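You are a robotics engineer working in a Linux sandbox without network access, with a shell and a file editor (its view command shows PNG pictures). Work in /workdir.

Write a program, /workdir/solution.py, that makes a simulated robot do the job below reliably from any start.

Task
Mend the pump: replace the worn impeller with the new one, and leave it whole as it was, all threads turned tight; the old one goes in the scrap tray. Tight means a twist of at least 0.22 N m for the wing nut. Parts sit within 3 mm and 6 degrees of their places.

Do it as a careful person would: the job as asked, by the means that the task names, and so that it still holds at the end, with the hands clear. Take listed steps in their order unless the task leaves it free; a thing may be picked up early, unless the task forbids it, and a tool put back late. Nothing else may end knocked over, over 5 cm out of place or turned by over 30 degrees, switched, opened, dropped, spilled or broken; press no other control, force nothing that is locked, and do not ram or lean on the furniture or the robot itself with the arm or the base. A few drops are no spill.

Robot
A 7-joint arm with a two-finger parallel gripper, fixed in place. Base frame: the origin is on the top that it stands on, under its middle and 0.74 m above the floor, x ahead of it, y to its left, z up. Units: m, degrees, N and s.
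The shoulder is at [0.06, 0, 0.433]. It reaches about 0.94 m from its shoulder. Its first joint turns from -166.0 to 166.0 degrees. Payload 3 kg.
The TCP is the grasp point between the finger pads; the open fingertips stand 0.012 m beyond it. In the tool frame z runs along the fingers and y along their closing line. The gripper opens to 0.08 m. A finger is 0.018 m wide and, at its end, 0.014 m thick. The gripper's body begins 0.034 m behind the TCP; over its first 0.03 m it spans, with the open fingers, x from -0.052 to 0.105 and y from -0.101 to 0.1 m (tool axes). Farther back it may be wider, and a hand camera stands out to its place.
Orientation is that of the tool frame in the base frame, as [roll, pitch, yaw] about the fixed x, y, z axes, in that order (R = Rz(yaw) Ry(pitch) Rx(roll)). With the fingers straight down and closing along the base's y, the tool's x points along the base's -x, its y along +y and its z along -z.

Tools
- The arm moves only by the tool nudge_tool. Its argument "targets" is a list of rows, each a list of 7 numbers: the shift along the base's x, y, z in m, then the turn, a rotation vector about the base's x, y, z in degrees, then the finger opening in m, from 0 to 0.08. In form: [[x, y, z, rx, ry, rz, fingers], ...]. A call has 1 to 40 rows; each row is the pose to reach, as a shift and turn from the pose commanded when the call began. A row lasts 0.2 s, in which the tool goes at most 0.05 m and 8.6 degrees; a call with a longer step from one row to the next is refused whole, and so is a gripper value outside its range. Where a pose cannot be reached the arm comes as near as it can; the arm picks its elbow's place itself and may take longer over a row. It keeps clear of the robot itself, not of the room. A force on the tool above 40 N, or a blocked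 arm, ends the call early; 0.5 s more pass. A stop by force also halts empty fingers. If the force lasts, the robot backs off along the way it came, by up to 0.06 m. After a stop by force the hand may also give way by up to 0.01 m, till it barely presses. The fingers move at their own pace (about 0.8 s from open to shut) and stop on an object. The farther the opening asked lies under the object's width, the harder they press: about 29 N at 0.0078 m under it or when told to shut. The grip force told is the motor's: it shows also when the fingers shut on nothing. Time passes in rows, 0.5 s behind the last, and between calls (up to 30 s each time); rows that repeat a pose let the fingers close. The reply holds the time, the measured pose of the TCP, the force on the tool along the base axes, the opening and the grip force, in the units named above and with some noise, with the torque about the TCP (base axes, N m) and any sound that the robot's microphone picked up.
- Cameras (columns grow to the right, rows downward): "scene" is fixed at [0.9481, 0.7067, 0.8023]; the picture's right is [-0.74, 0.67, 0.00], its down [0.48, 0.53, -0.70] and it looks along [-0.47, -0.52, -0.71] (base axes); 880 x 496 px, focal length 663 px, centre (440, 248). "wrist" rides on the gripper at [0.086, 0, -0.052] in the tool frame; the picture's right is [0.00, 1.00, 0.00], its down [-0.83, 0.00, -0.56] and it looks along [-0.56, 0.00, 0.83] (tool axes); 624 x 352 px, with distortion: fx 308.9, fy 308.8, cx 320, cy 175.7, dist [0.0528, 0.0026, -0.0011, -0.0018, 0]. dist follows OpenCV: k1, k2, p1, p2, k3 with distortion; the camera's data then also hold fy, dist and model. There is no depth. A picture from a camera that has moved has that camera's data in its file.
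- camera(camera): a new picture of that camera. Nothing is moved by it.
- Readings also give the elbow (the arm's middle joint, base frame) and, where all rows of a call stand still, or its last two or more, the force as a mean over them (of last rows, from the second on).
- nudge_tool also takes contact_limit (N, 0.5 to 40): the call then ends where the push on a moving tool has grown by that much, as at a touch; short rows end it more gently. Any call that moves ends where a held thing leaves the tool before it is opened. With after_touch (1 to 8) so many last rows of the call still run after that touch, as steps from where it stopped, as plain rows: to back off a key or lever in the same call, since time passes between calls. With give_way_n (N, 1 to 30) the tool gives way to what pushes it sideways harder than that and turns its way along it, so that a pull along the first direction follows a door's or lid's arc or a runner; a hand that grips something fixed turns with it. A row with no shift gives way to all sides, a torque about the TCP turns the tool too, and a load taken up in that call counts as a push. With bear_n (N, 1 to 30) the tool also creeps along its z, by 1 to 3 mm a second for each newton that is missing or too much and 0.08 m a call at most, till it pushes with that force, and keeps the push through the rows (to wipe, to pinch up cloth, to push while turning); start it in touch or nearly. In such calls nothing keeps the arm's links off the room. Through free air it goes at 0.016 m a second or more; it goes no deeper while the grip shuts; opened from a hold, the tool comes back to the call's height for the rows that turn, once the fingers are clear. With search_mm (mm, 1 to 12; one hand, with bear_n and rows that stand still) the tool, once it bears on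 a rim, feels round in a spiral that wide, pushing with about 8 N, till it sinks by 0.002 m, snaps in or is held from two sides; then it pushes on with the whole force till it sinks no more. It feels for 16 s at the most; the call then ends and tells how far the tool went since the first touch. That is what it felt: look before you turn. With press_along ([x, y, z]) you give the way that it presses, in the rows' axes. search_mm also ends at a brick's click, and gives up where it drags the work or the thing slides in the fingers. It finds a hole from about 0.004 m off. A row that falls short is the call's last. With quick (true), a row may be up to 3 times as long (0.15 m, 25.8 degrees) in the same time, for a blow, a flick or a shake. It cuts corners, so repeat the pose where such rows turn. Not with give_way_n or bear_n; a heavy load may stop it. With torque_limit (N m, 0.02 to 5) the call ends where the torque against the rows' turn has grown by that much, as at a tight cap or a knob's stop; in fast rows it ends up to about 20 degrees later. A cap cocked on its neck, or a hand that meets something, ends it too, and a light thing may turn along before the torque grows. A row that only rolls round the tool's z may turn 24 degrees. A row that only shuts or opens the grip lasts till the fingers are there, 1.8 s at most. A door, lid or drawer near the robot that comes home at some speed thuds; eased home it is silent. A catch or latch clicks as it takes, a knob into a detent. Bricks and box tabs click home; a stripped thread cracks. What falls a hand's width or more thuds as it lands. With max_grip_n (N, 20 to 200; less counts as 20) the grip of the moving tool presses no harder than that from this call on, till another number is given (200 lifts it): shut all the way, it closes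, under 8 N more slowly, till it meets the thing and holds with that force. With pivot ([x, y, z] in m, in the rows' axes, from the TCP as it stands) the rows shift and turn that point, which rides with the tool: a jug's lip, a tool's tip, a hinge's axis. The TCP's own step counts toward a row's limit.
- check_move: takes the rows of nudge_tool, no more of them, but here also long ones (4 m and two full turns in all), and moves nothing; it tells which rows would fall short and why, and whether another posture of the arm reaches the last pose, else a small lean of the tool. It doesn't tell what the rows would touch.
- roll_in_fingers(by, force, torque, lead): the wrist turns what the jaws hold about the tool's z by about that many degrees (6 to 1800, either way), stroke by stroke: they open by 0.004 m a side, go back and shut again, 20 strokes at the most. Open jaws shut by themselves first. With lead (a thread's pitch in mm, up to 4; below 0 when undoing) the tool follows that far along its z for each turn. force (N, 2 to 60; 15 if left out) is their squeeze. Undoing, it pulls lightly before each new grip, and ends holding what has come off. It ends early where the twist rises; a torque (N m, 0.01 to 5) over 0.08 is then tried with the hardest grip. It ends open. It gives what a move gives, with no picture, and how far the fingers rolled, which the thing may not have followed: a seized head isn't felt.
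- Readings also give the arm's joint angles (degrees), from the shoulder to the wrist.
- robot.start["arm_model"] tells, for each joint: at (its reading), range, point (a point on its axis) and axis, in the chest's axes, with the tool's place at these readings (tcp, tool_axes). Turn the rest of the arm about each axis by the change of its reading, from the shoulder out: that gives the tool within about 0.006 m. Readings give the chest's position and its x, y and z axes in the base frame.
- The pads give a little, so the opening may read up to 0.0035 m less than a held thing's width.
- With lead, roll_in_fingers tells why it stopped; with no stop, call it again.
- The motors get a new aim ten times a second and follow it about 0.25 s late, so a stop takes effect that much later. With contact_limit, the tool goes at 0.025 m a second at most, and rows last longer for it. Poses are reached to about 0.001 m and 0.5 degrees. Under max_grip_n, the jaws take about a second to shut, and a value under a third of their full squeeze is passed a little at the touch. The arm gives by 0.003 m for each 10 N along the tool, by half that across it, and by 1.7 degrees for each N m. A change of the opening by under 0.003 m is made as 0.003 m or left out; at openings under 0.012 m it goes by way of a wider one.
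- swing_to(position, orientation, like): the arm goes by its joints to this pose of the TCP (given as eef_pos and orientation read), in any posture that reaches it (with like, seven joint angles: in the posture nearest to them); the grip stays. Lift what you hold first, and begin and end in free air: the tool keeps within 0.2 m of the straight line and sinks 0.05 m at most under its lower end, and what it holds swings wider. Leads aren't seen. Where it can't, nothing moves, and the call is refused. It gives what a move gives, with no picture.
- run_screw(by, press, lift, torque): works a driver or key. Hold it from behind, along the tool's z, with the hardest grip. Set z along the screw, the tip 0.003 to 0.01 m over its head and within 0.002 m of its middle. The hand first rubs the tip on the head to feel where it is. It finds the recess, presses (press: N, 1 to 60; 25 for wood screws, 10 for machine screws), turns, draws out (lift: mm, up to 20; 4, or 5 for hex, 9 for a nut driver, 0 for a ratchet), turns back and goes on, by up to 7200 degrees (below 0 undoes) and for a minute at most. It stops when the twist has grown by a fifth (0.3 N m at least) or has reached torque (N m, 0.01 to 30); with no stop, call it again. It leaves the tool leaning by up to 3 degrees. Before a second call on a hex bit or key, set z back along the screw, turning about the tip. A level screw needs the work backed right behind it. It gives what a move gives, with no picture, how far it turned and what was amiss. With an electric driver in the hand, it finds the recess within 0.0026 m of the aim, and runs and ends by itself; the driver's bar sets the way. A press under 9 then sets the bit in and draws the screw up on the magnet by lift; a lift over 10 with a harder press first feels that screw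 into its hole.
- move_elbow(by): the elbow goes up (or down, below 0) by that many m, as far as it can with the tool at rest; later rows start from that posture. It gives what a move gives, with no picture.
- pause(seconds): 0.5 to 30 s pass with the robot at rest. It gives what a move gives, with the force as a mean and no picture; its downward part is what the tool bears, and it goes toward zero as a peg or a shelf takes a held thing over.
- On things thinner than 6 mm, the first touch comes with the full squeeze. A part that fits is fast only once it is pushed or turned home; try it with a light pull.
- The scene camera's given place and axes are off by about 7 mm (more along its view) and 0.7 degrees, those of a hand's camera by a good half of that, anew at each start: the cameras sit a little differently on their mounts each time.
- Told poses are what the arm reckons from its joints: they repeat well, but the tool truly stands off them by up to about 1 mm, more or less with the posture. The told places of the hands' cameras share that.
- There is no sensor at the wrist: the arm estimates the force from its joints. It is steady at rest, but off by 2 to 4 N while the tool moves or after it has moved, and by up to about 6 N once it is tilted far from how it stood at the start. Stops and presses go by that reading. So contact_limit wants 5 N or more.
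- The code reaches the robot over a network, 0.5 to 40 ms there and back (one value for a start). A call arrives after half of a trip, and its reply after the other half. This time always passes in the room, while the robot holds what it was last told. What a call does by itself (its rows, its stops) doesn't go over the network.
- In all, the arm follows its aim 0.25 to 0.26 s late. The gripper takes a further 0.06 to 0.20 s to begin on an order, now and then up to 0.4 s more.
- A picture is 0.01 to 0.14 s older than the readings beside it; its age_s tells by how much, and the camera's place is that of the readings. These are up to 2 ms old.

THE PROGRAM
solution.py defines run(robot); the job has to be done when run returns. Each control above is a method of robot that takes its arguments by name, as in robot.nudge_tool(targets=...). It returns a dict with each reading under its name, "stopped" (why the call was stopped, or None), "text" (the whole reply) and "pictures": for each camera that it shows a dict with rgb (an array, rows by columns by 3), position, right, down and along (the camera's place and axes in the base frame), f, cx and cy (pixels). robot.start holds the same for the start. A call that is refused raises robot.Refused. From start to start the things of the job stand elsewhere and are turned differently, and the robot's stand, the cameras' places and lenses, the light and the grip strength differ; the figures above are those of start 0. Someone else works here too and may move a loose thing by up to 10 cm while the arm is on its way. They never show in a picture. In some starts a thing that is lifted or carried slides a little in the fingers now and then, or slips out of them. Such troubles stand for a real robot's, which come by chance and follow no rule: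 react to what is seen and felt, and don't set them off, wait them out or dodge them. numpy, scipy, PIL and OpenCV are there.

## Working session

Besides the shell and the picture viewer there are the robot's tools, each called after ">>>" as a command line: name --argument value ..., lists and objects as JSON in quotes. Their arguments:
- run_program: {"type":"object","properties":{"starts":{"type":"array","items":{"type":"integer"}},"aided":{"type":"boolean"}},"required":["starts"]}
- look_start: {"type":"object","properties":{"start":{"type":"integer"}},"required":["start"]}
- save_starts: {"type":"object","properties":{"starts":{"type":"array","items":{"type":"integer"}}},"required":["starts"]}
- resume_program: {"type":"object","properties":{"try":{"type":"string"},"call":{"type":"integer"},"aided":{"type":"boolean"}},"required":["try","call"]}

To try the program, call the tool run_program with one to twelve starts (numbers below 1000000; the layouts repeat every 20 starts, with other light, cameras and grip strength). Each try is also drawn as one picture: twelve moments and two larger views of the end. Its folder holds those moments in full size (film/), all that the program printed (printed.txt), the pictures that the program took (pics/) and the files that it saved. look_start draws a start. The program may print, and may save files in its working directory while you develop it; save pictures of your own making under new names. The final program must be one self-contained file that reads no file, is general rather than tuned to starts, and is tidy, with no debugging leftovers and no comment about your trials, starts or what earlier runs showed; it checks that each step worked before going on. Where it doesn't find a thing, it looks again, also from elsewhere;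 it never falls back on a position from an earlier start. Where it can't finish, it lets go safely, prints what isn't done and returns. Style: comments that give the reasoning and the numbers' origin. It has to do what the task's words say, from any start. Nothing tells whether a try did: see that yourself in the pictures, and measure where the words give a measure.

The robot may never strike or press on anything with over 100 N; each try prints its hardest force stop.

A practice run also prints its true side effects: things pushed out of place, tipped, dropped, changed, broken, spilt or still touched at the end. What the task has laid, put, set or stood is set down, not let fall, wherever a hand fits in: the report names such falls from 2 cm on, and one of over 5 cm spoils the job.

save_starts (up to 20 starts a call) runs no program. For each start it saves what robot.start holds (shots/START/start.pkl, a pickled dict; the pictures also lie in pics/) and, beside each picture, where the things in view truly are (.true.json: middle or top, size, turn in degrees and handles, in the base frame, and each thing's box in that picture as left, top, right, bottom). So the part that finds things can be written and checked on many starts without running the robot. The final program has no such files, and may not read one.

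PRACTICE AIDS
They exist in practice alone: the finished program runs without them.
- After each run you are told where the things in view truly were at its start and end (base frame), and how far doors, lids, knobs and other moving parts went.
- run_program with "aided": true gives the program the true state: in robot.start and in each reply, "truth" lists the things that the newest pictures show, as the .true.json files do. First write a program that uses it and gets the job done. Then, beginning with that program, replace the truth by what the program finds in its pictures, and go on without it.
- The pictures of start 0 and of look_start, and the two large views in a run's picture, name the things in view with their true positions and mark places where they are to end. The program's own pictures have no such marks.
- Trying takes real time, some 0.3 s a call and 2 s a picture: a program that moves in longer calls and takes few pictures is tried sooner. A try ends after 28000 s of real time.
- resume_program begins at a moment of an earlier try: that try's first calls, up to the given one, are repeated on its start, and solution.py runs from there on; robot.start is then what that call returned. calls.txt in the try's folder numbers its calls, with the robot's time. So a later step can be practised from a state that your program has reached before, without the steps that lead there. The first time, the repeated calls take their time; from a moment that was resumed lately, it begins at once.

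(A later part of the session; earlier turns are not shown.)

View /tmp/m1.png

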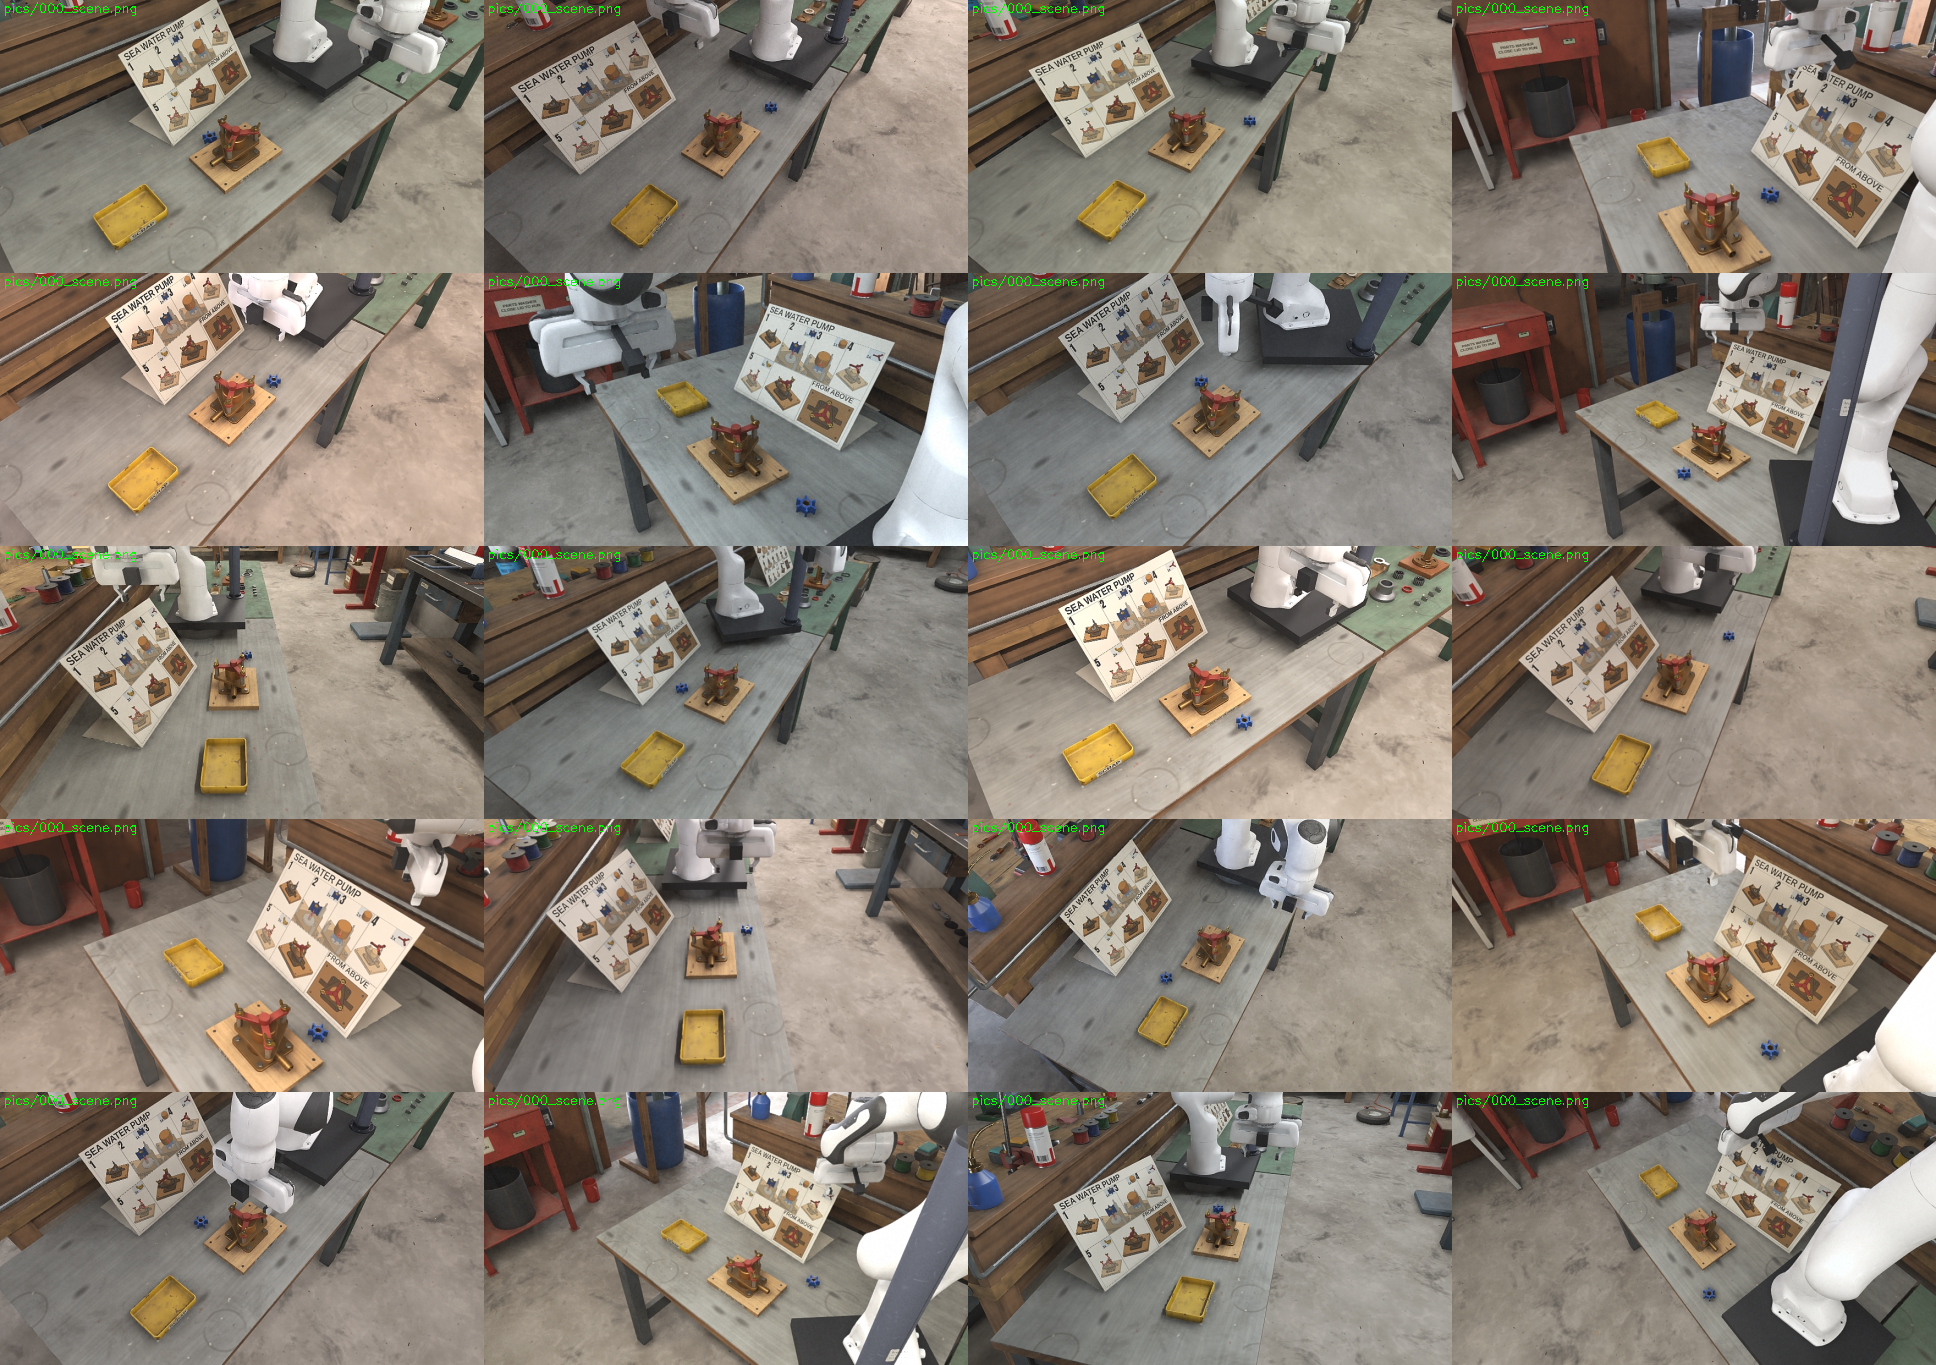

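```bash
cd /workdir; cat > dev/pm.py <<'EOF'
import sys,cv2,numpy as np,pickle
# pm.py out cols scale pkl...
out,cols,sc=sys.argv[1],int(sys.argv[2]),float(sys.argv[3])
ims=[]
for f in sys.argv[4:]:
    crop=None
    if ':' in f:
        f,c=f.split(':'); crop=list(map(int,c.split(',')))
    im=np.ascontiguousarray(pickle.load(open(f,'rb'))['pic']['rgb'][...,::-1])
    if crop: im=im[crop[1]:crop[3],crop[0]:crop[2]]
    im=cv2.resize(im,None,fx=sc,fy=sc,interpolation=cv2.INTER_CUBIC if sc>1 else cv2.INTER_AREA)
    cv2.putText(im,'/'.join(f.split('/')[-2:])[-34:],(3,12),0,0.42,(0,255,0),1)
    ims.append(im)
h=max(i.shape[0] for i in ims);w=max(i.shape[1] for i in ims)
rows=(len(ims)+cols-1)//cols
W=np.zeros((rows*h,cols*w,3),np.uint8)
for k,i in enumerate(ims): W[k//cols*h:k//cols*h+i.shape[0],k%cols*w:k%cols*w+i.shape[1]]=i
cv2.imwrite(out,W)
EOF
python3 dev/pm.py /tmp/m1.png 3 1 runs/010_start{0,5,6,11,12,15,18,19}/over0.pkl runs/010_start5/cal{0,1,2,3}.pkl; python3 -c "
import pickle
d=pickle.load(open('runs/010_start5/cal0.pkl','rb')); print({k:v for k,v in d['pic'].items() if k!='rgb'}); print(d['truth'])"
```

```text
{'position': array([0.4187, 0.1439, 0.2412]), 'right': array([7.709e-01, 6.369e-01, 6.000e-04]), 'down': array([ 0.5264, -0.6377,  0.5624]), 'along': array([ 0.3586, -0.4333, -0.8269]), 'f': 308.9, 'cx': 320.0, 'cy': 175.7, 'fy': 308.8, 'dist': array([ 0.0528,  0.0026, -0.0011, -0.0018,  0.    ]), 'model': 'radial', 'age_s': 0.045}
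[{'name': 'new impeller', 'centre': [0.277, 0.025, 0.01], 'size': [0.046, 0.042, 0.02], 'yaw': 138.0, 'tilt': 0, 'foot_top_z': [0.0, 0.02]}, {'name': 'impeller cup', 'centre': [0.48, 0.07, 0.076], 'size': [0.058, 0.058, 0.032], 'yaw': 180.0, 'tilt': 0, 'foot_top_z': [0.06, 0.092]}, {'name': 'clamp yoke', 'centre': [0.48, 0.056, 0.105], 'size': [0.117, 0.105, 0.024], 'yaw': 180.0, 'tilt': 0, 'foot_top_z': [0.093, 0.117]}, {'name': 'wing nut', 'centre': [0.48, 0.014, 0.109], 'size': [0.034, 0.016, 0.018], 'yaw': 180.0, 'tilt': 0, 'foot_top_z': [0.1, 0.118]}, {'name': 'wing nut', 'centre': [0.529, 0.098, 0.109], 'size': [0.034, 0.016, 0.018], 'yaw': 180.0, 'tilt': 0, 'foot_top_z': [0.1, 0.118]}, {'name': 'wing nut', 'centre': [0.432, 0.098, 0.109], 'size': [0.034, 0.016, 0.018], 'yaw': 180.0, 'tilt': 0, 'foot_top_z': [0.1, 0.118]}, {'name': 'pump scrap', 'top': [0.81, 0.05, 0.004], 'size': [0.144, 0.104], 'yaw': 180.0}, {'name': 'pump leaflet', 'centre': [0.587, -0.254, 0.133], 'size': [0.42, 0.193, 0.265], 'yaw': -173.0, 'tilt': 0, 'foot_top_z': [0.0, 0.265]}, {'name': 'scrap tray', 'centre': [0.81, 0.05, 0.015], 'size': [0.15, 0.11, 0.03], 'yaw': 180.0, 'tilt': 0, 'foot_top_z': [0.0, 0.03]}]
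```

View /tmp/m1.png

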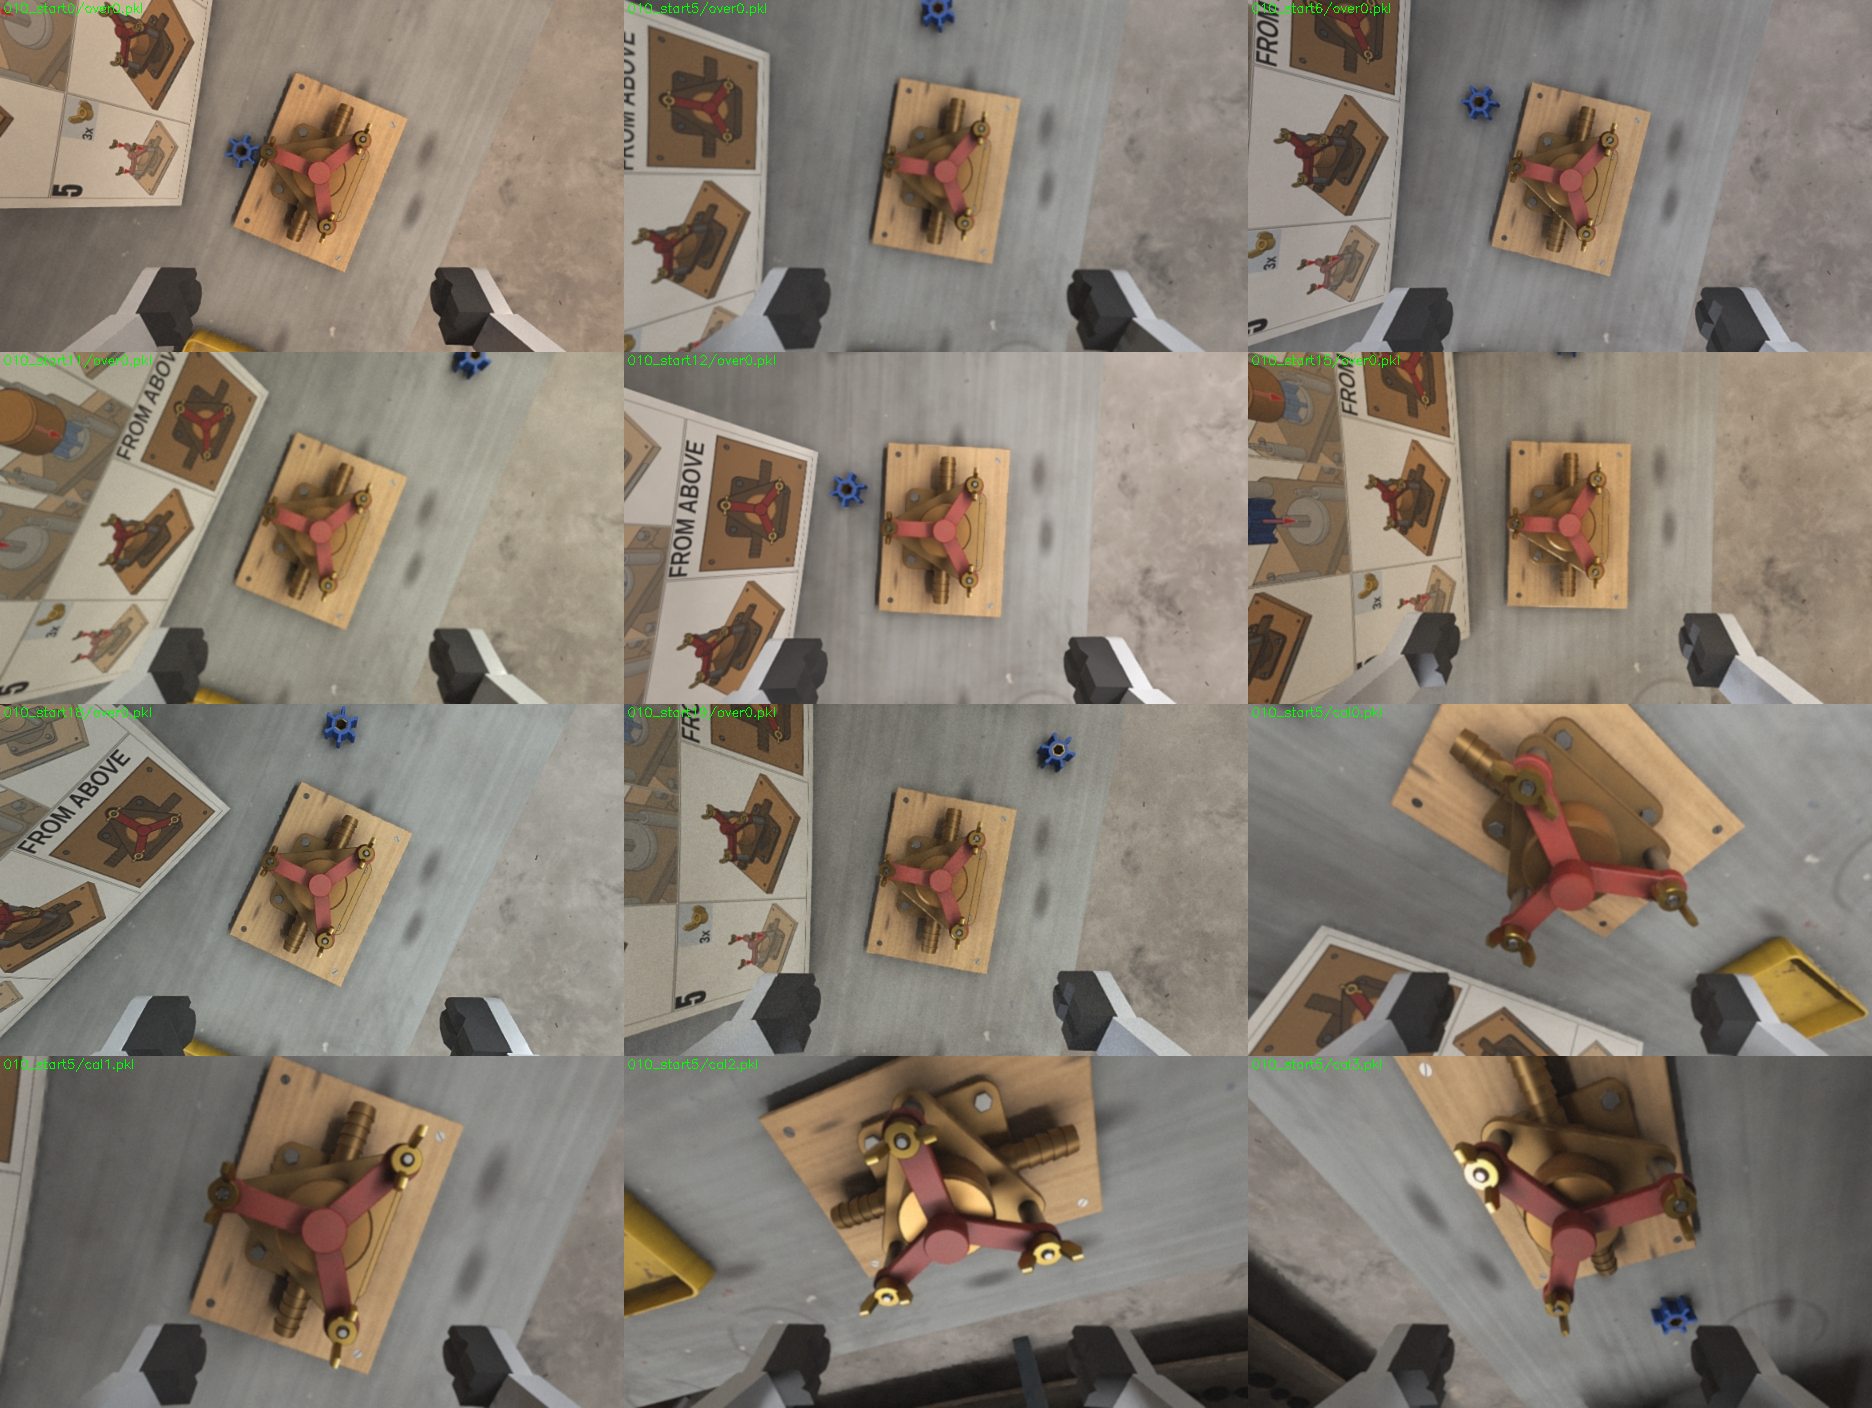

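```bash
cd /workdir; python3 dev/pm.py /tmp/m1.png 3 1 runs/004_start1/{parked0,parked1,parked2,y0,y1,y2,y3,c0,c1,c2,c3,c4,w0,w1,w2}.pkl; python3 dev/pm.py /tmp/m2.png 3 1 runs/005_start1/{o0,o1,s0,s1,n0,n1,n2,n3,c0}.pkl runs/003_start1/n{0,1,2}.pkl
```

```text
(no output)
```

View /tmp/m1.png

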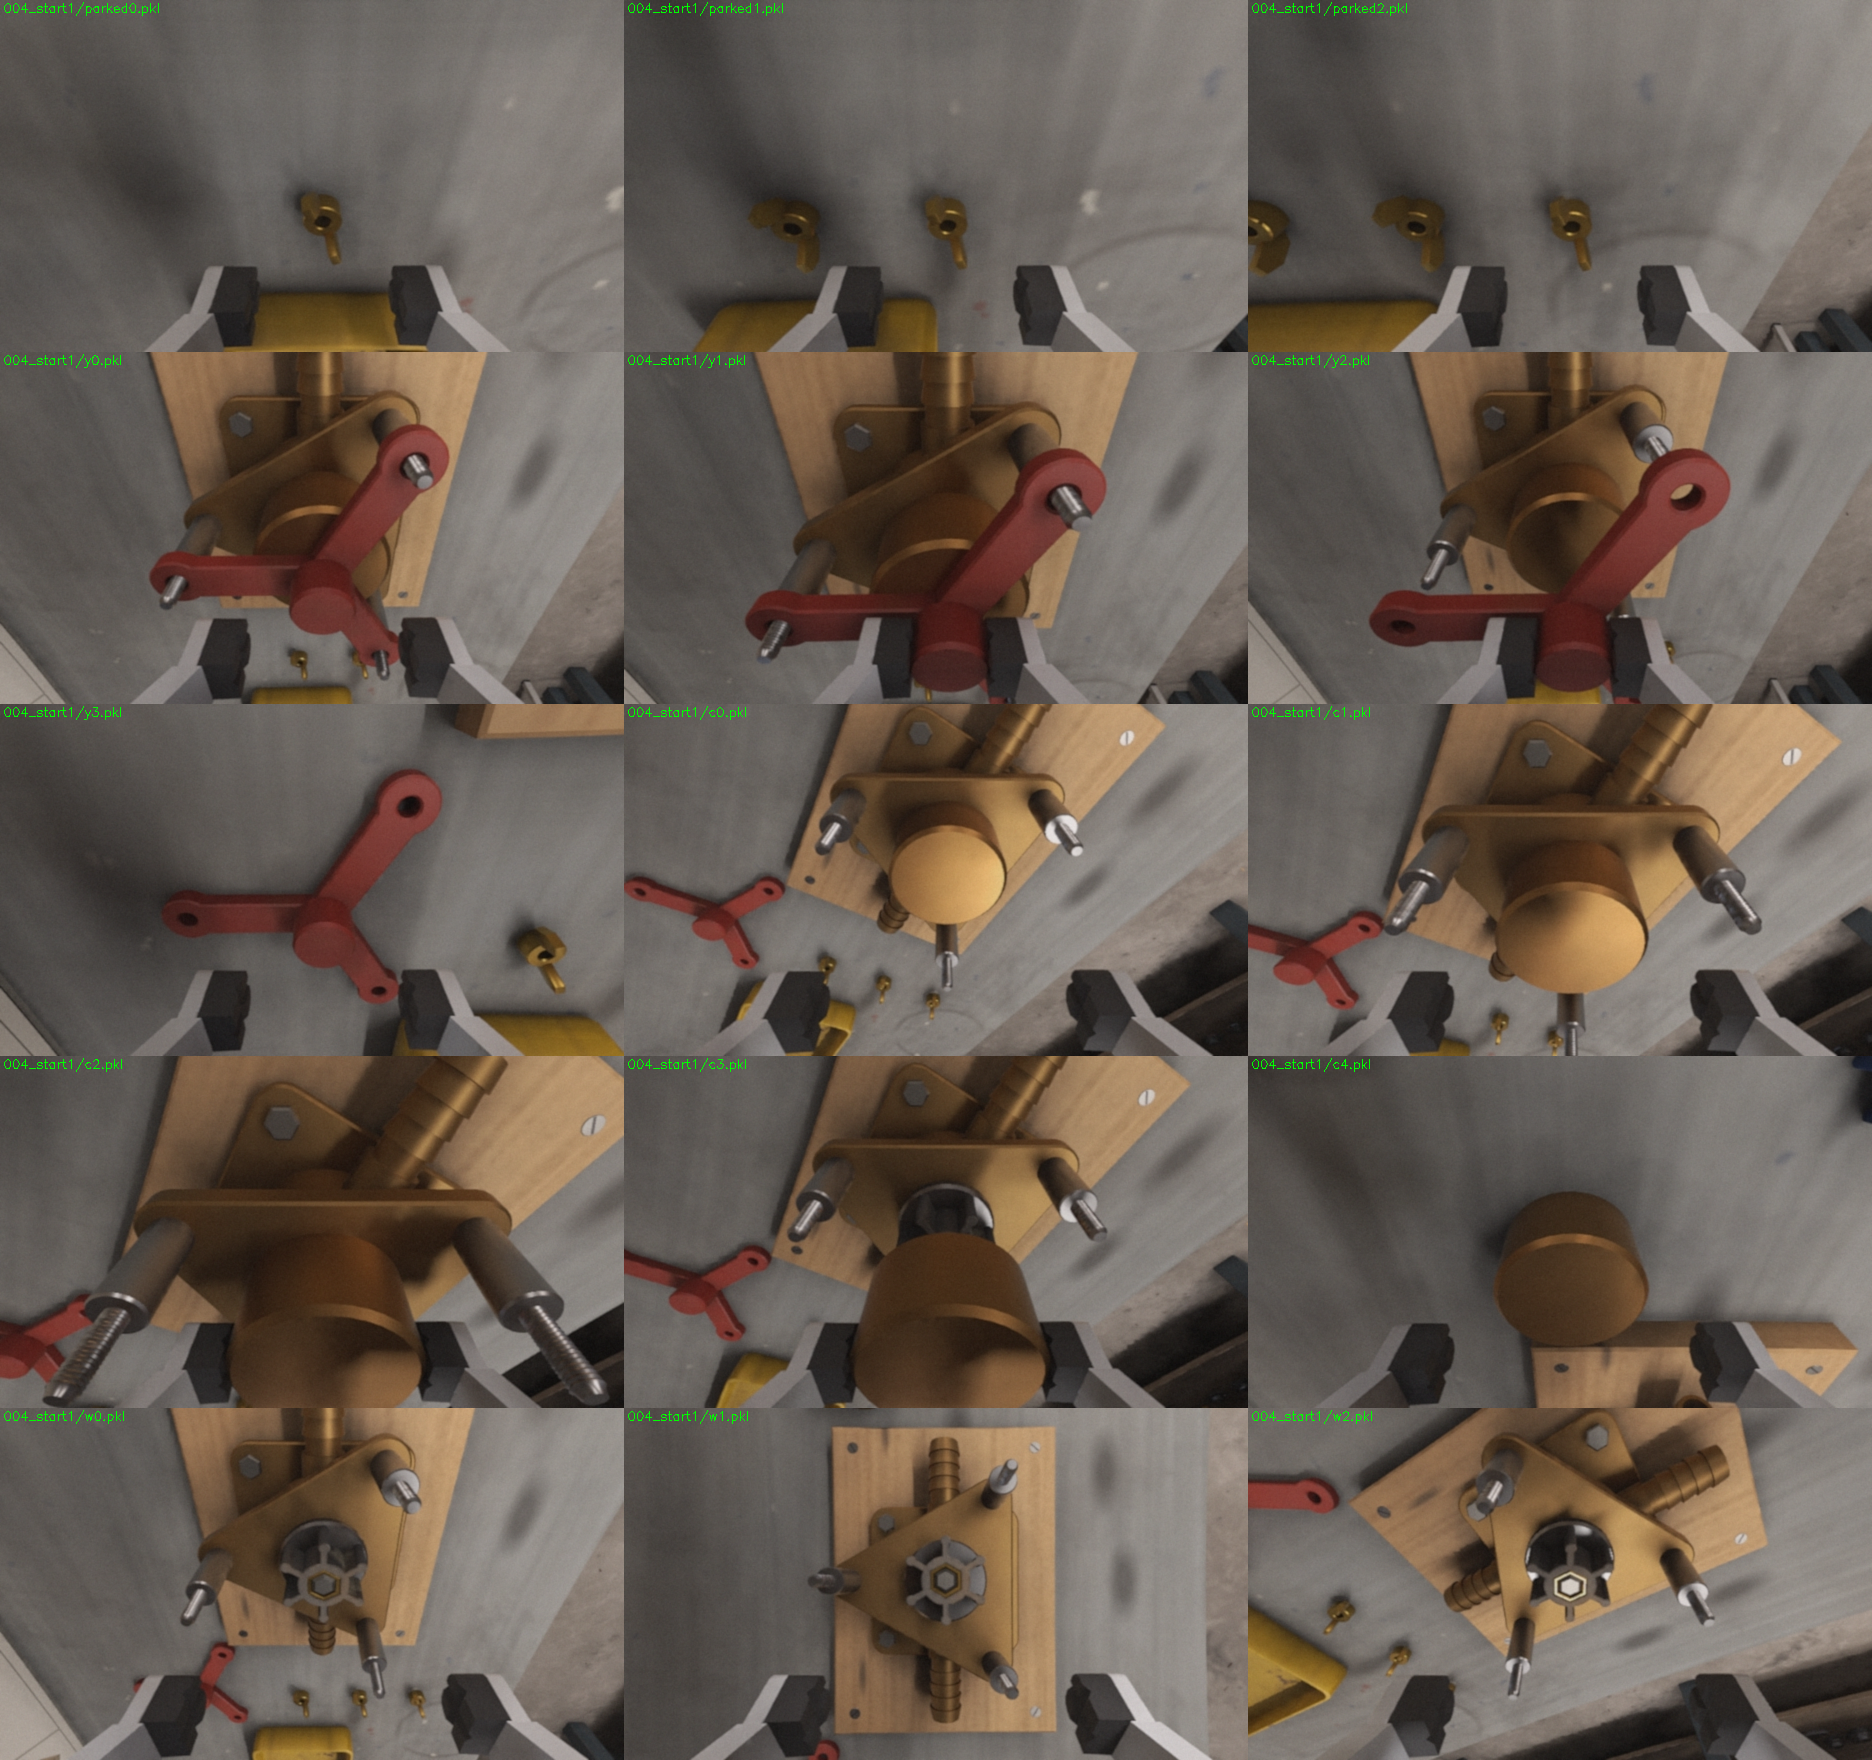

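View /tmp/m2.png

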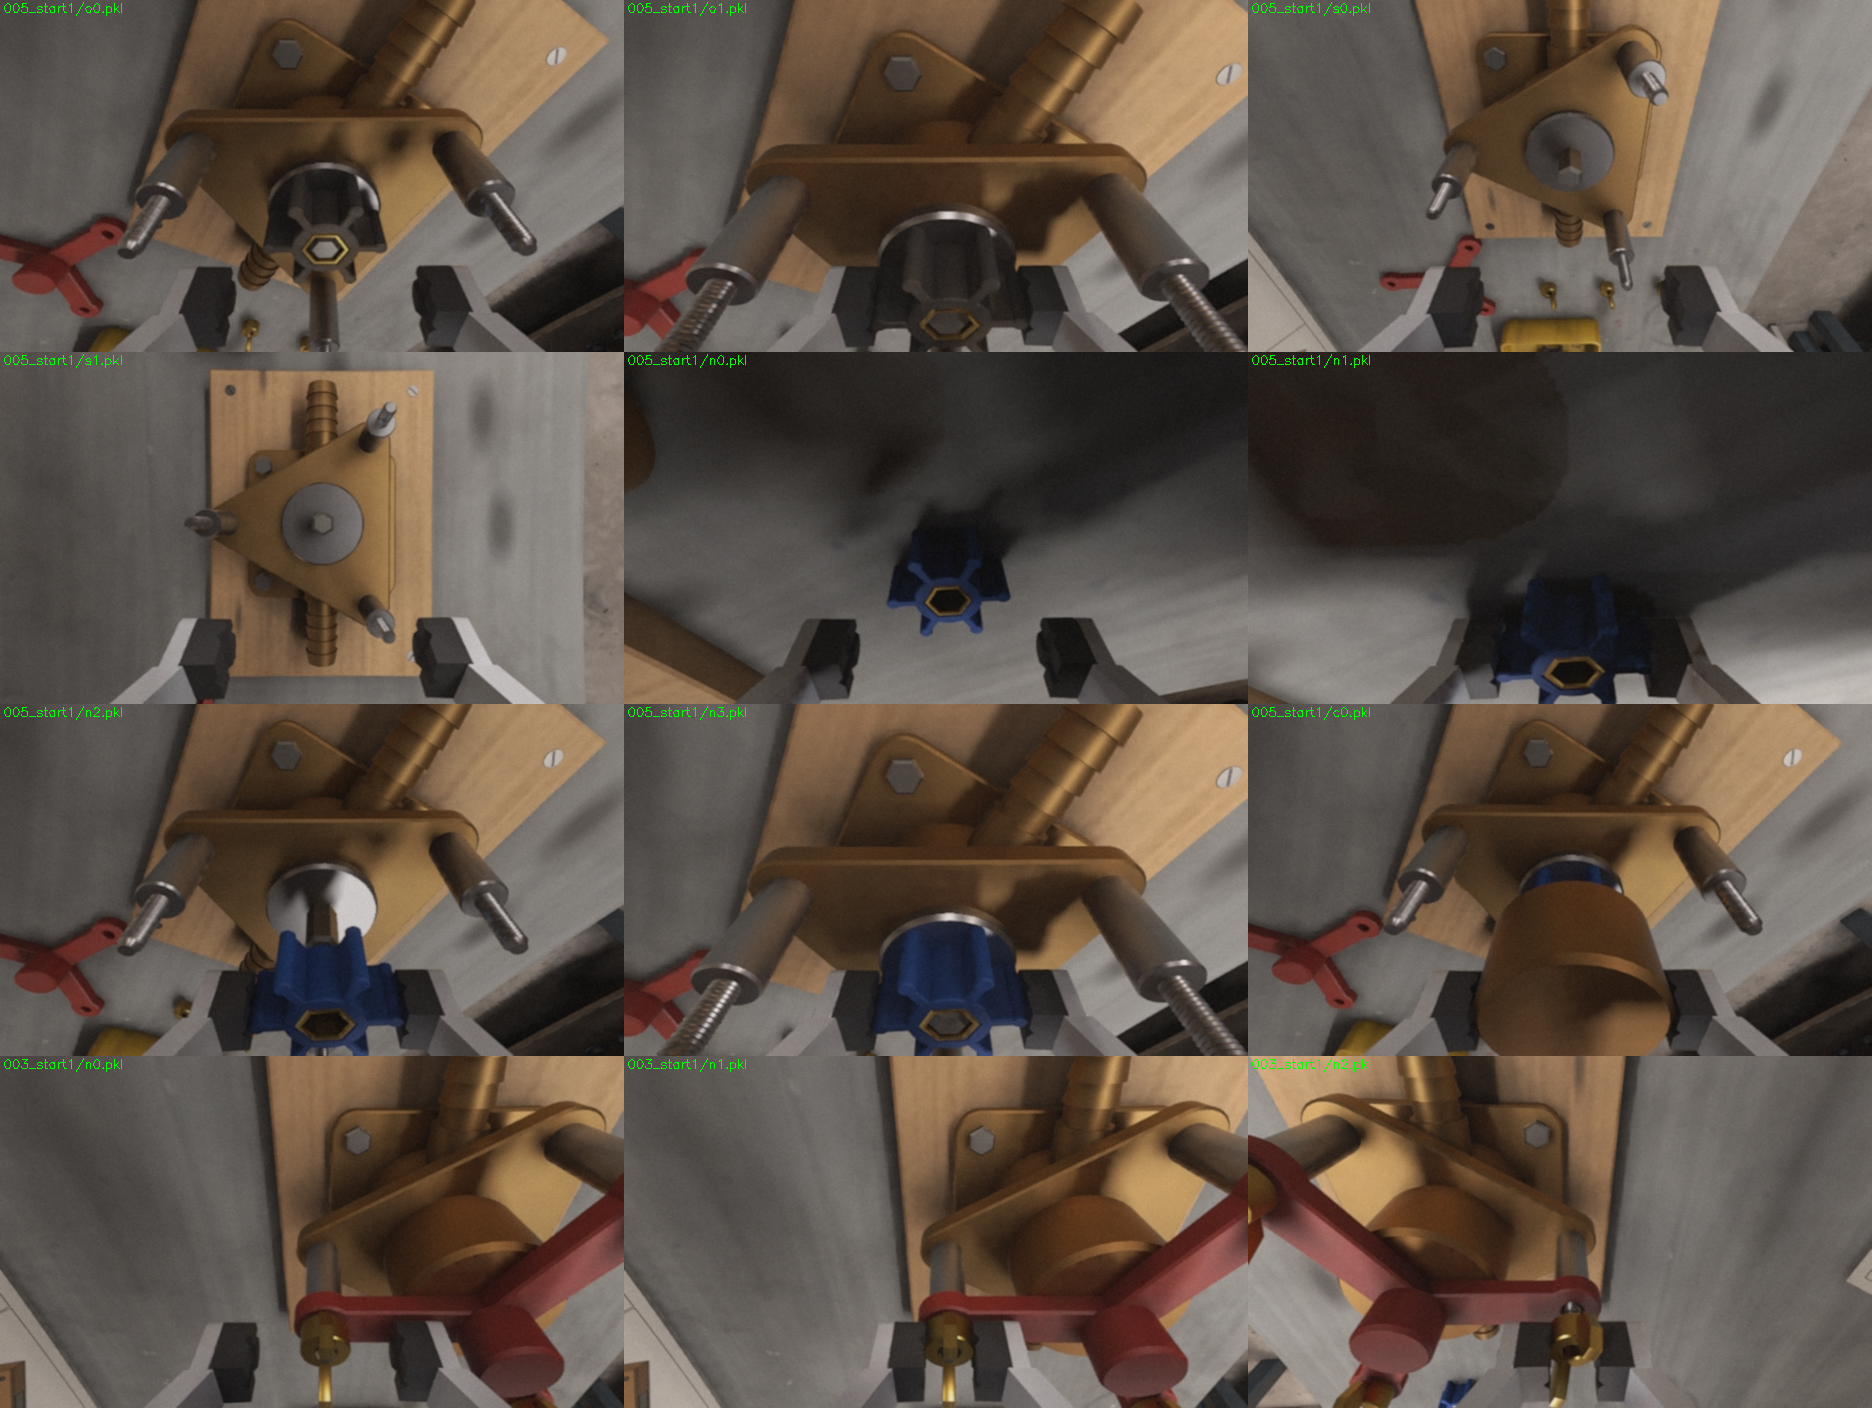

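```bash
cd /workdir; python3 dev/pm.py /tmp/m1.png 3 5 runs/004_start1/parked1.pkl:110,180,230,290 runs/004_start1/parked2.pkl:110,180,230,290 runs/004_start1/y3.pkl:480,200,600,310 runs/004_start1/parked0.pkl:260,170,380,280 runs/010_start5/cal2.pkl:200,190,320,300 runs/010_start5/cal2.pkl:360,140,480,250; ls runs/002_start1/pics runs/006_start1 runs/007_start1 runs/008_start1 runs/009_start1
```

```text
runs/002_start1/pics:
000_scene.json
000_scene.png
000_wrist.json
000_wrist.png
003_wrist.json
003_wrist.png
006_wrist.json
006_wrist.png
008_wrist.json
008_wrist.png
012_wrist.json
012_wrist.png
014_wrist.json
014_wrist.png
016_wrist.json
016_wrist.png
020_wrist.json
020_wrist.png
023_wrist.json
023_wrist.png
025_wrist.json
025_wrist.png
030_wrist.json
030_wrist.png
032_wrist.json
032_wrist.png

runs/006_start1:
calls.txt
film
film.png
n0.pkl
n0.png
n1.pkl
n1.png
n2.pkl
n2.png
n3.pkl
n3.png
pics
printed.txt
solution.py
y0.pkl
y0.png
y1.pkl
y1.png
y2.pkl
y2.png

runs/007_start1:
calls.txt
film
film.png
pics
printed.txt
solution.py

runs/008_start1:
calls.txt
film
film.png
pics
printed.txt
solution.py

runs/009_start1:
calls.txt
film
film.png
pics
printed.txt
solution.py
t150.pkl
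t150.png
t270.pkl
t270.png
t30.pkl
t30.png
```

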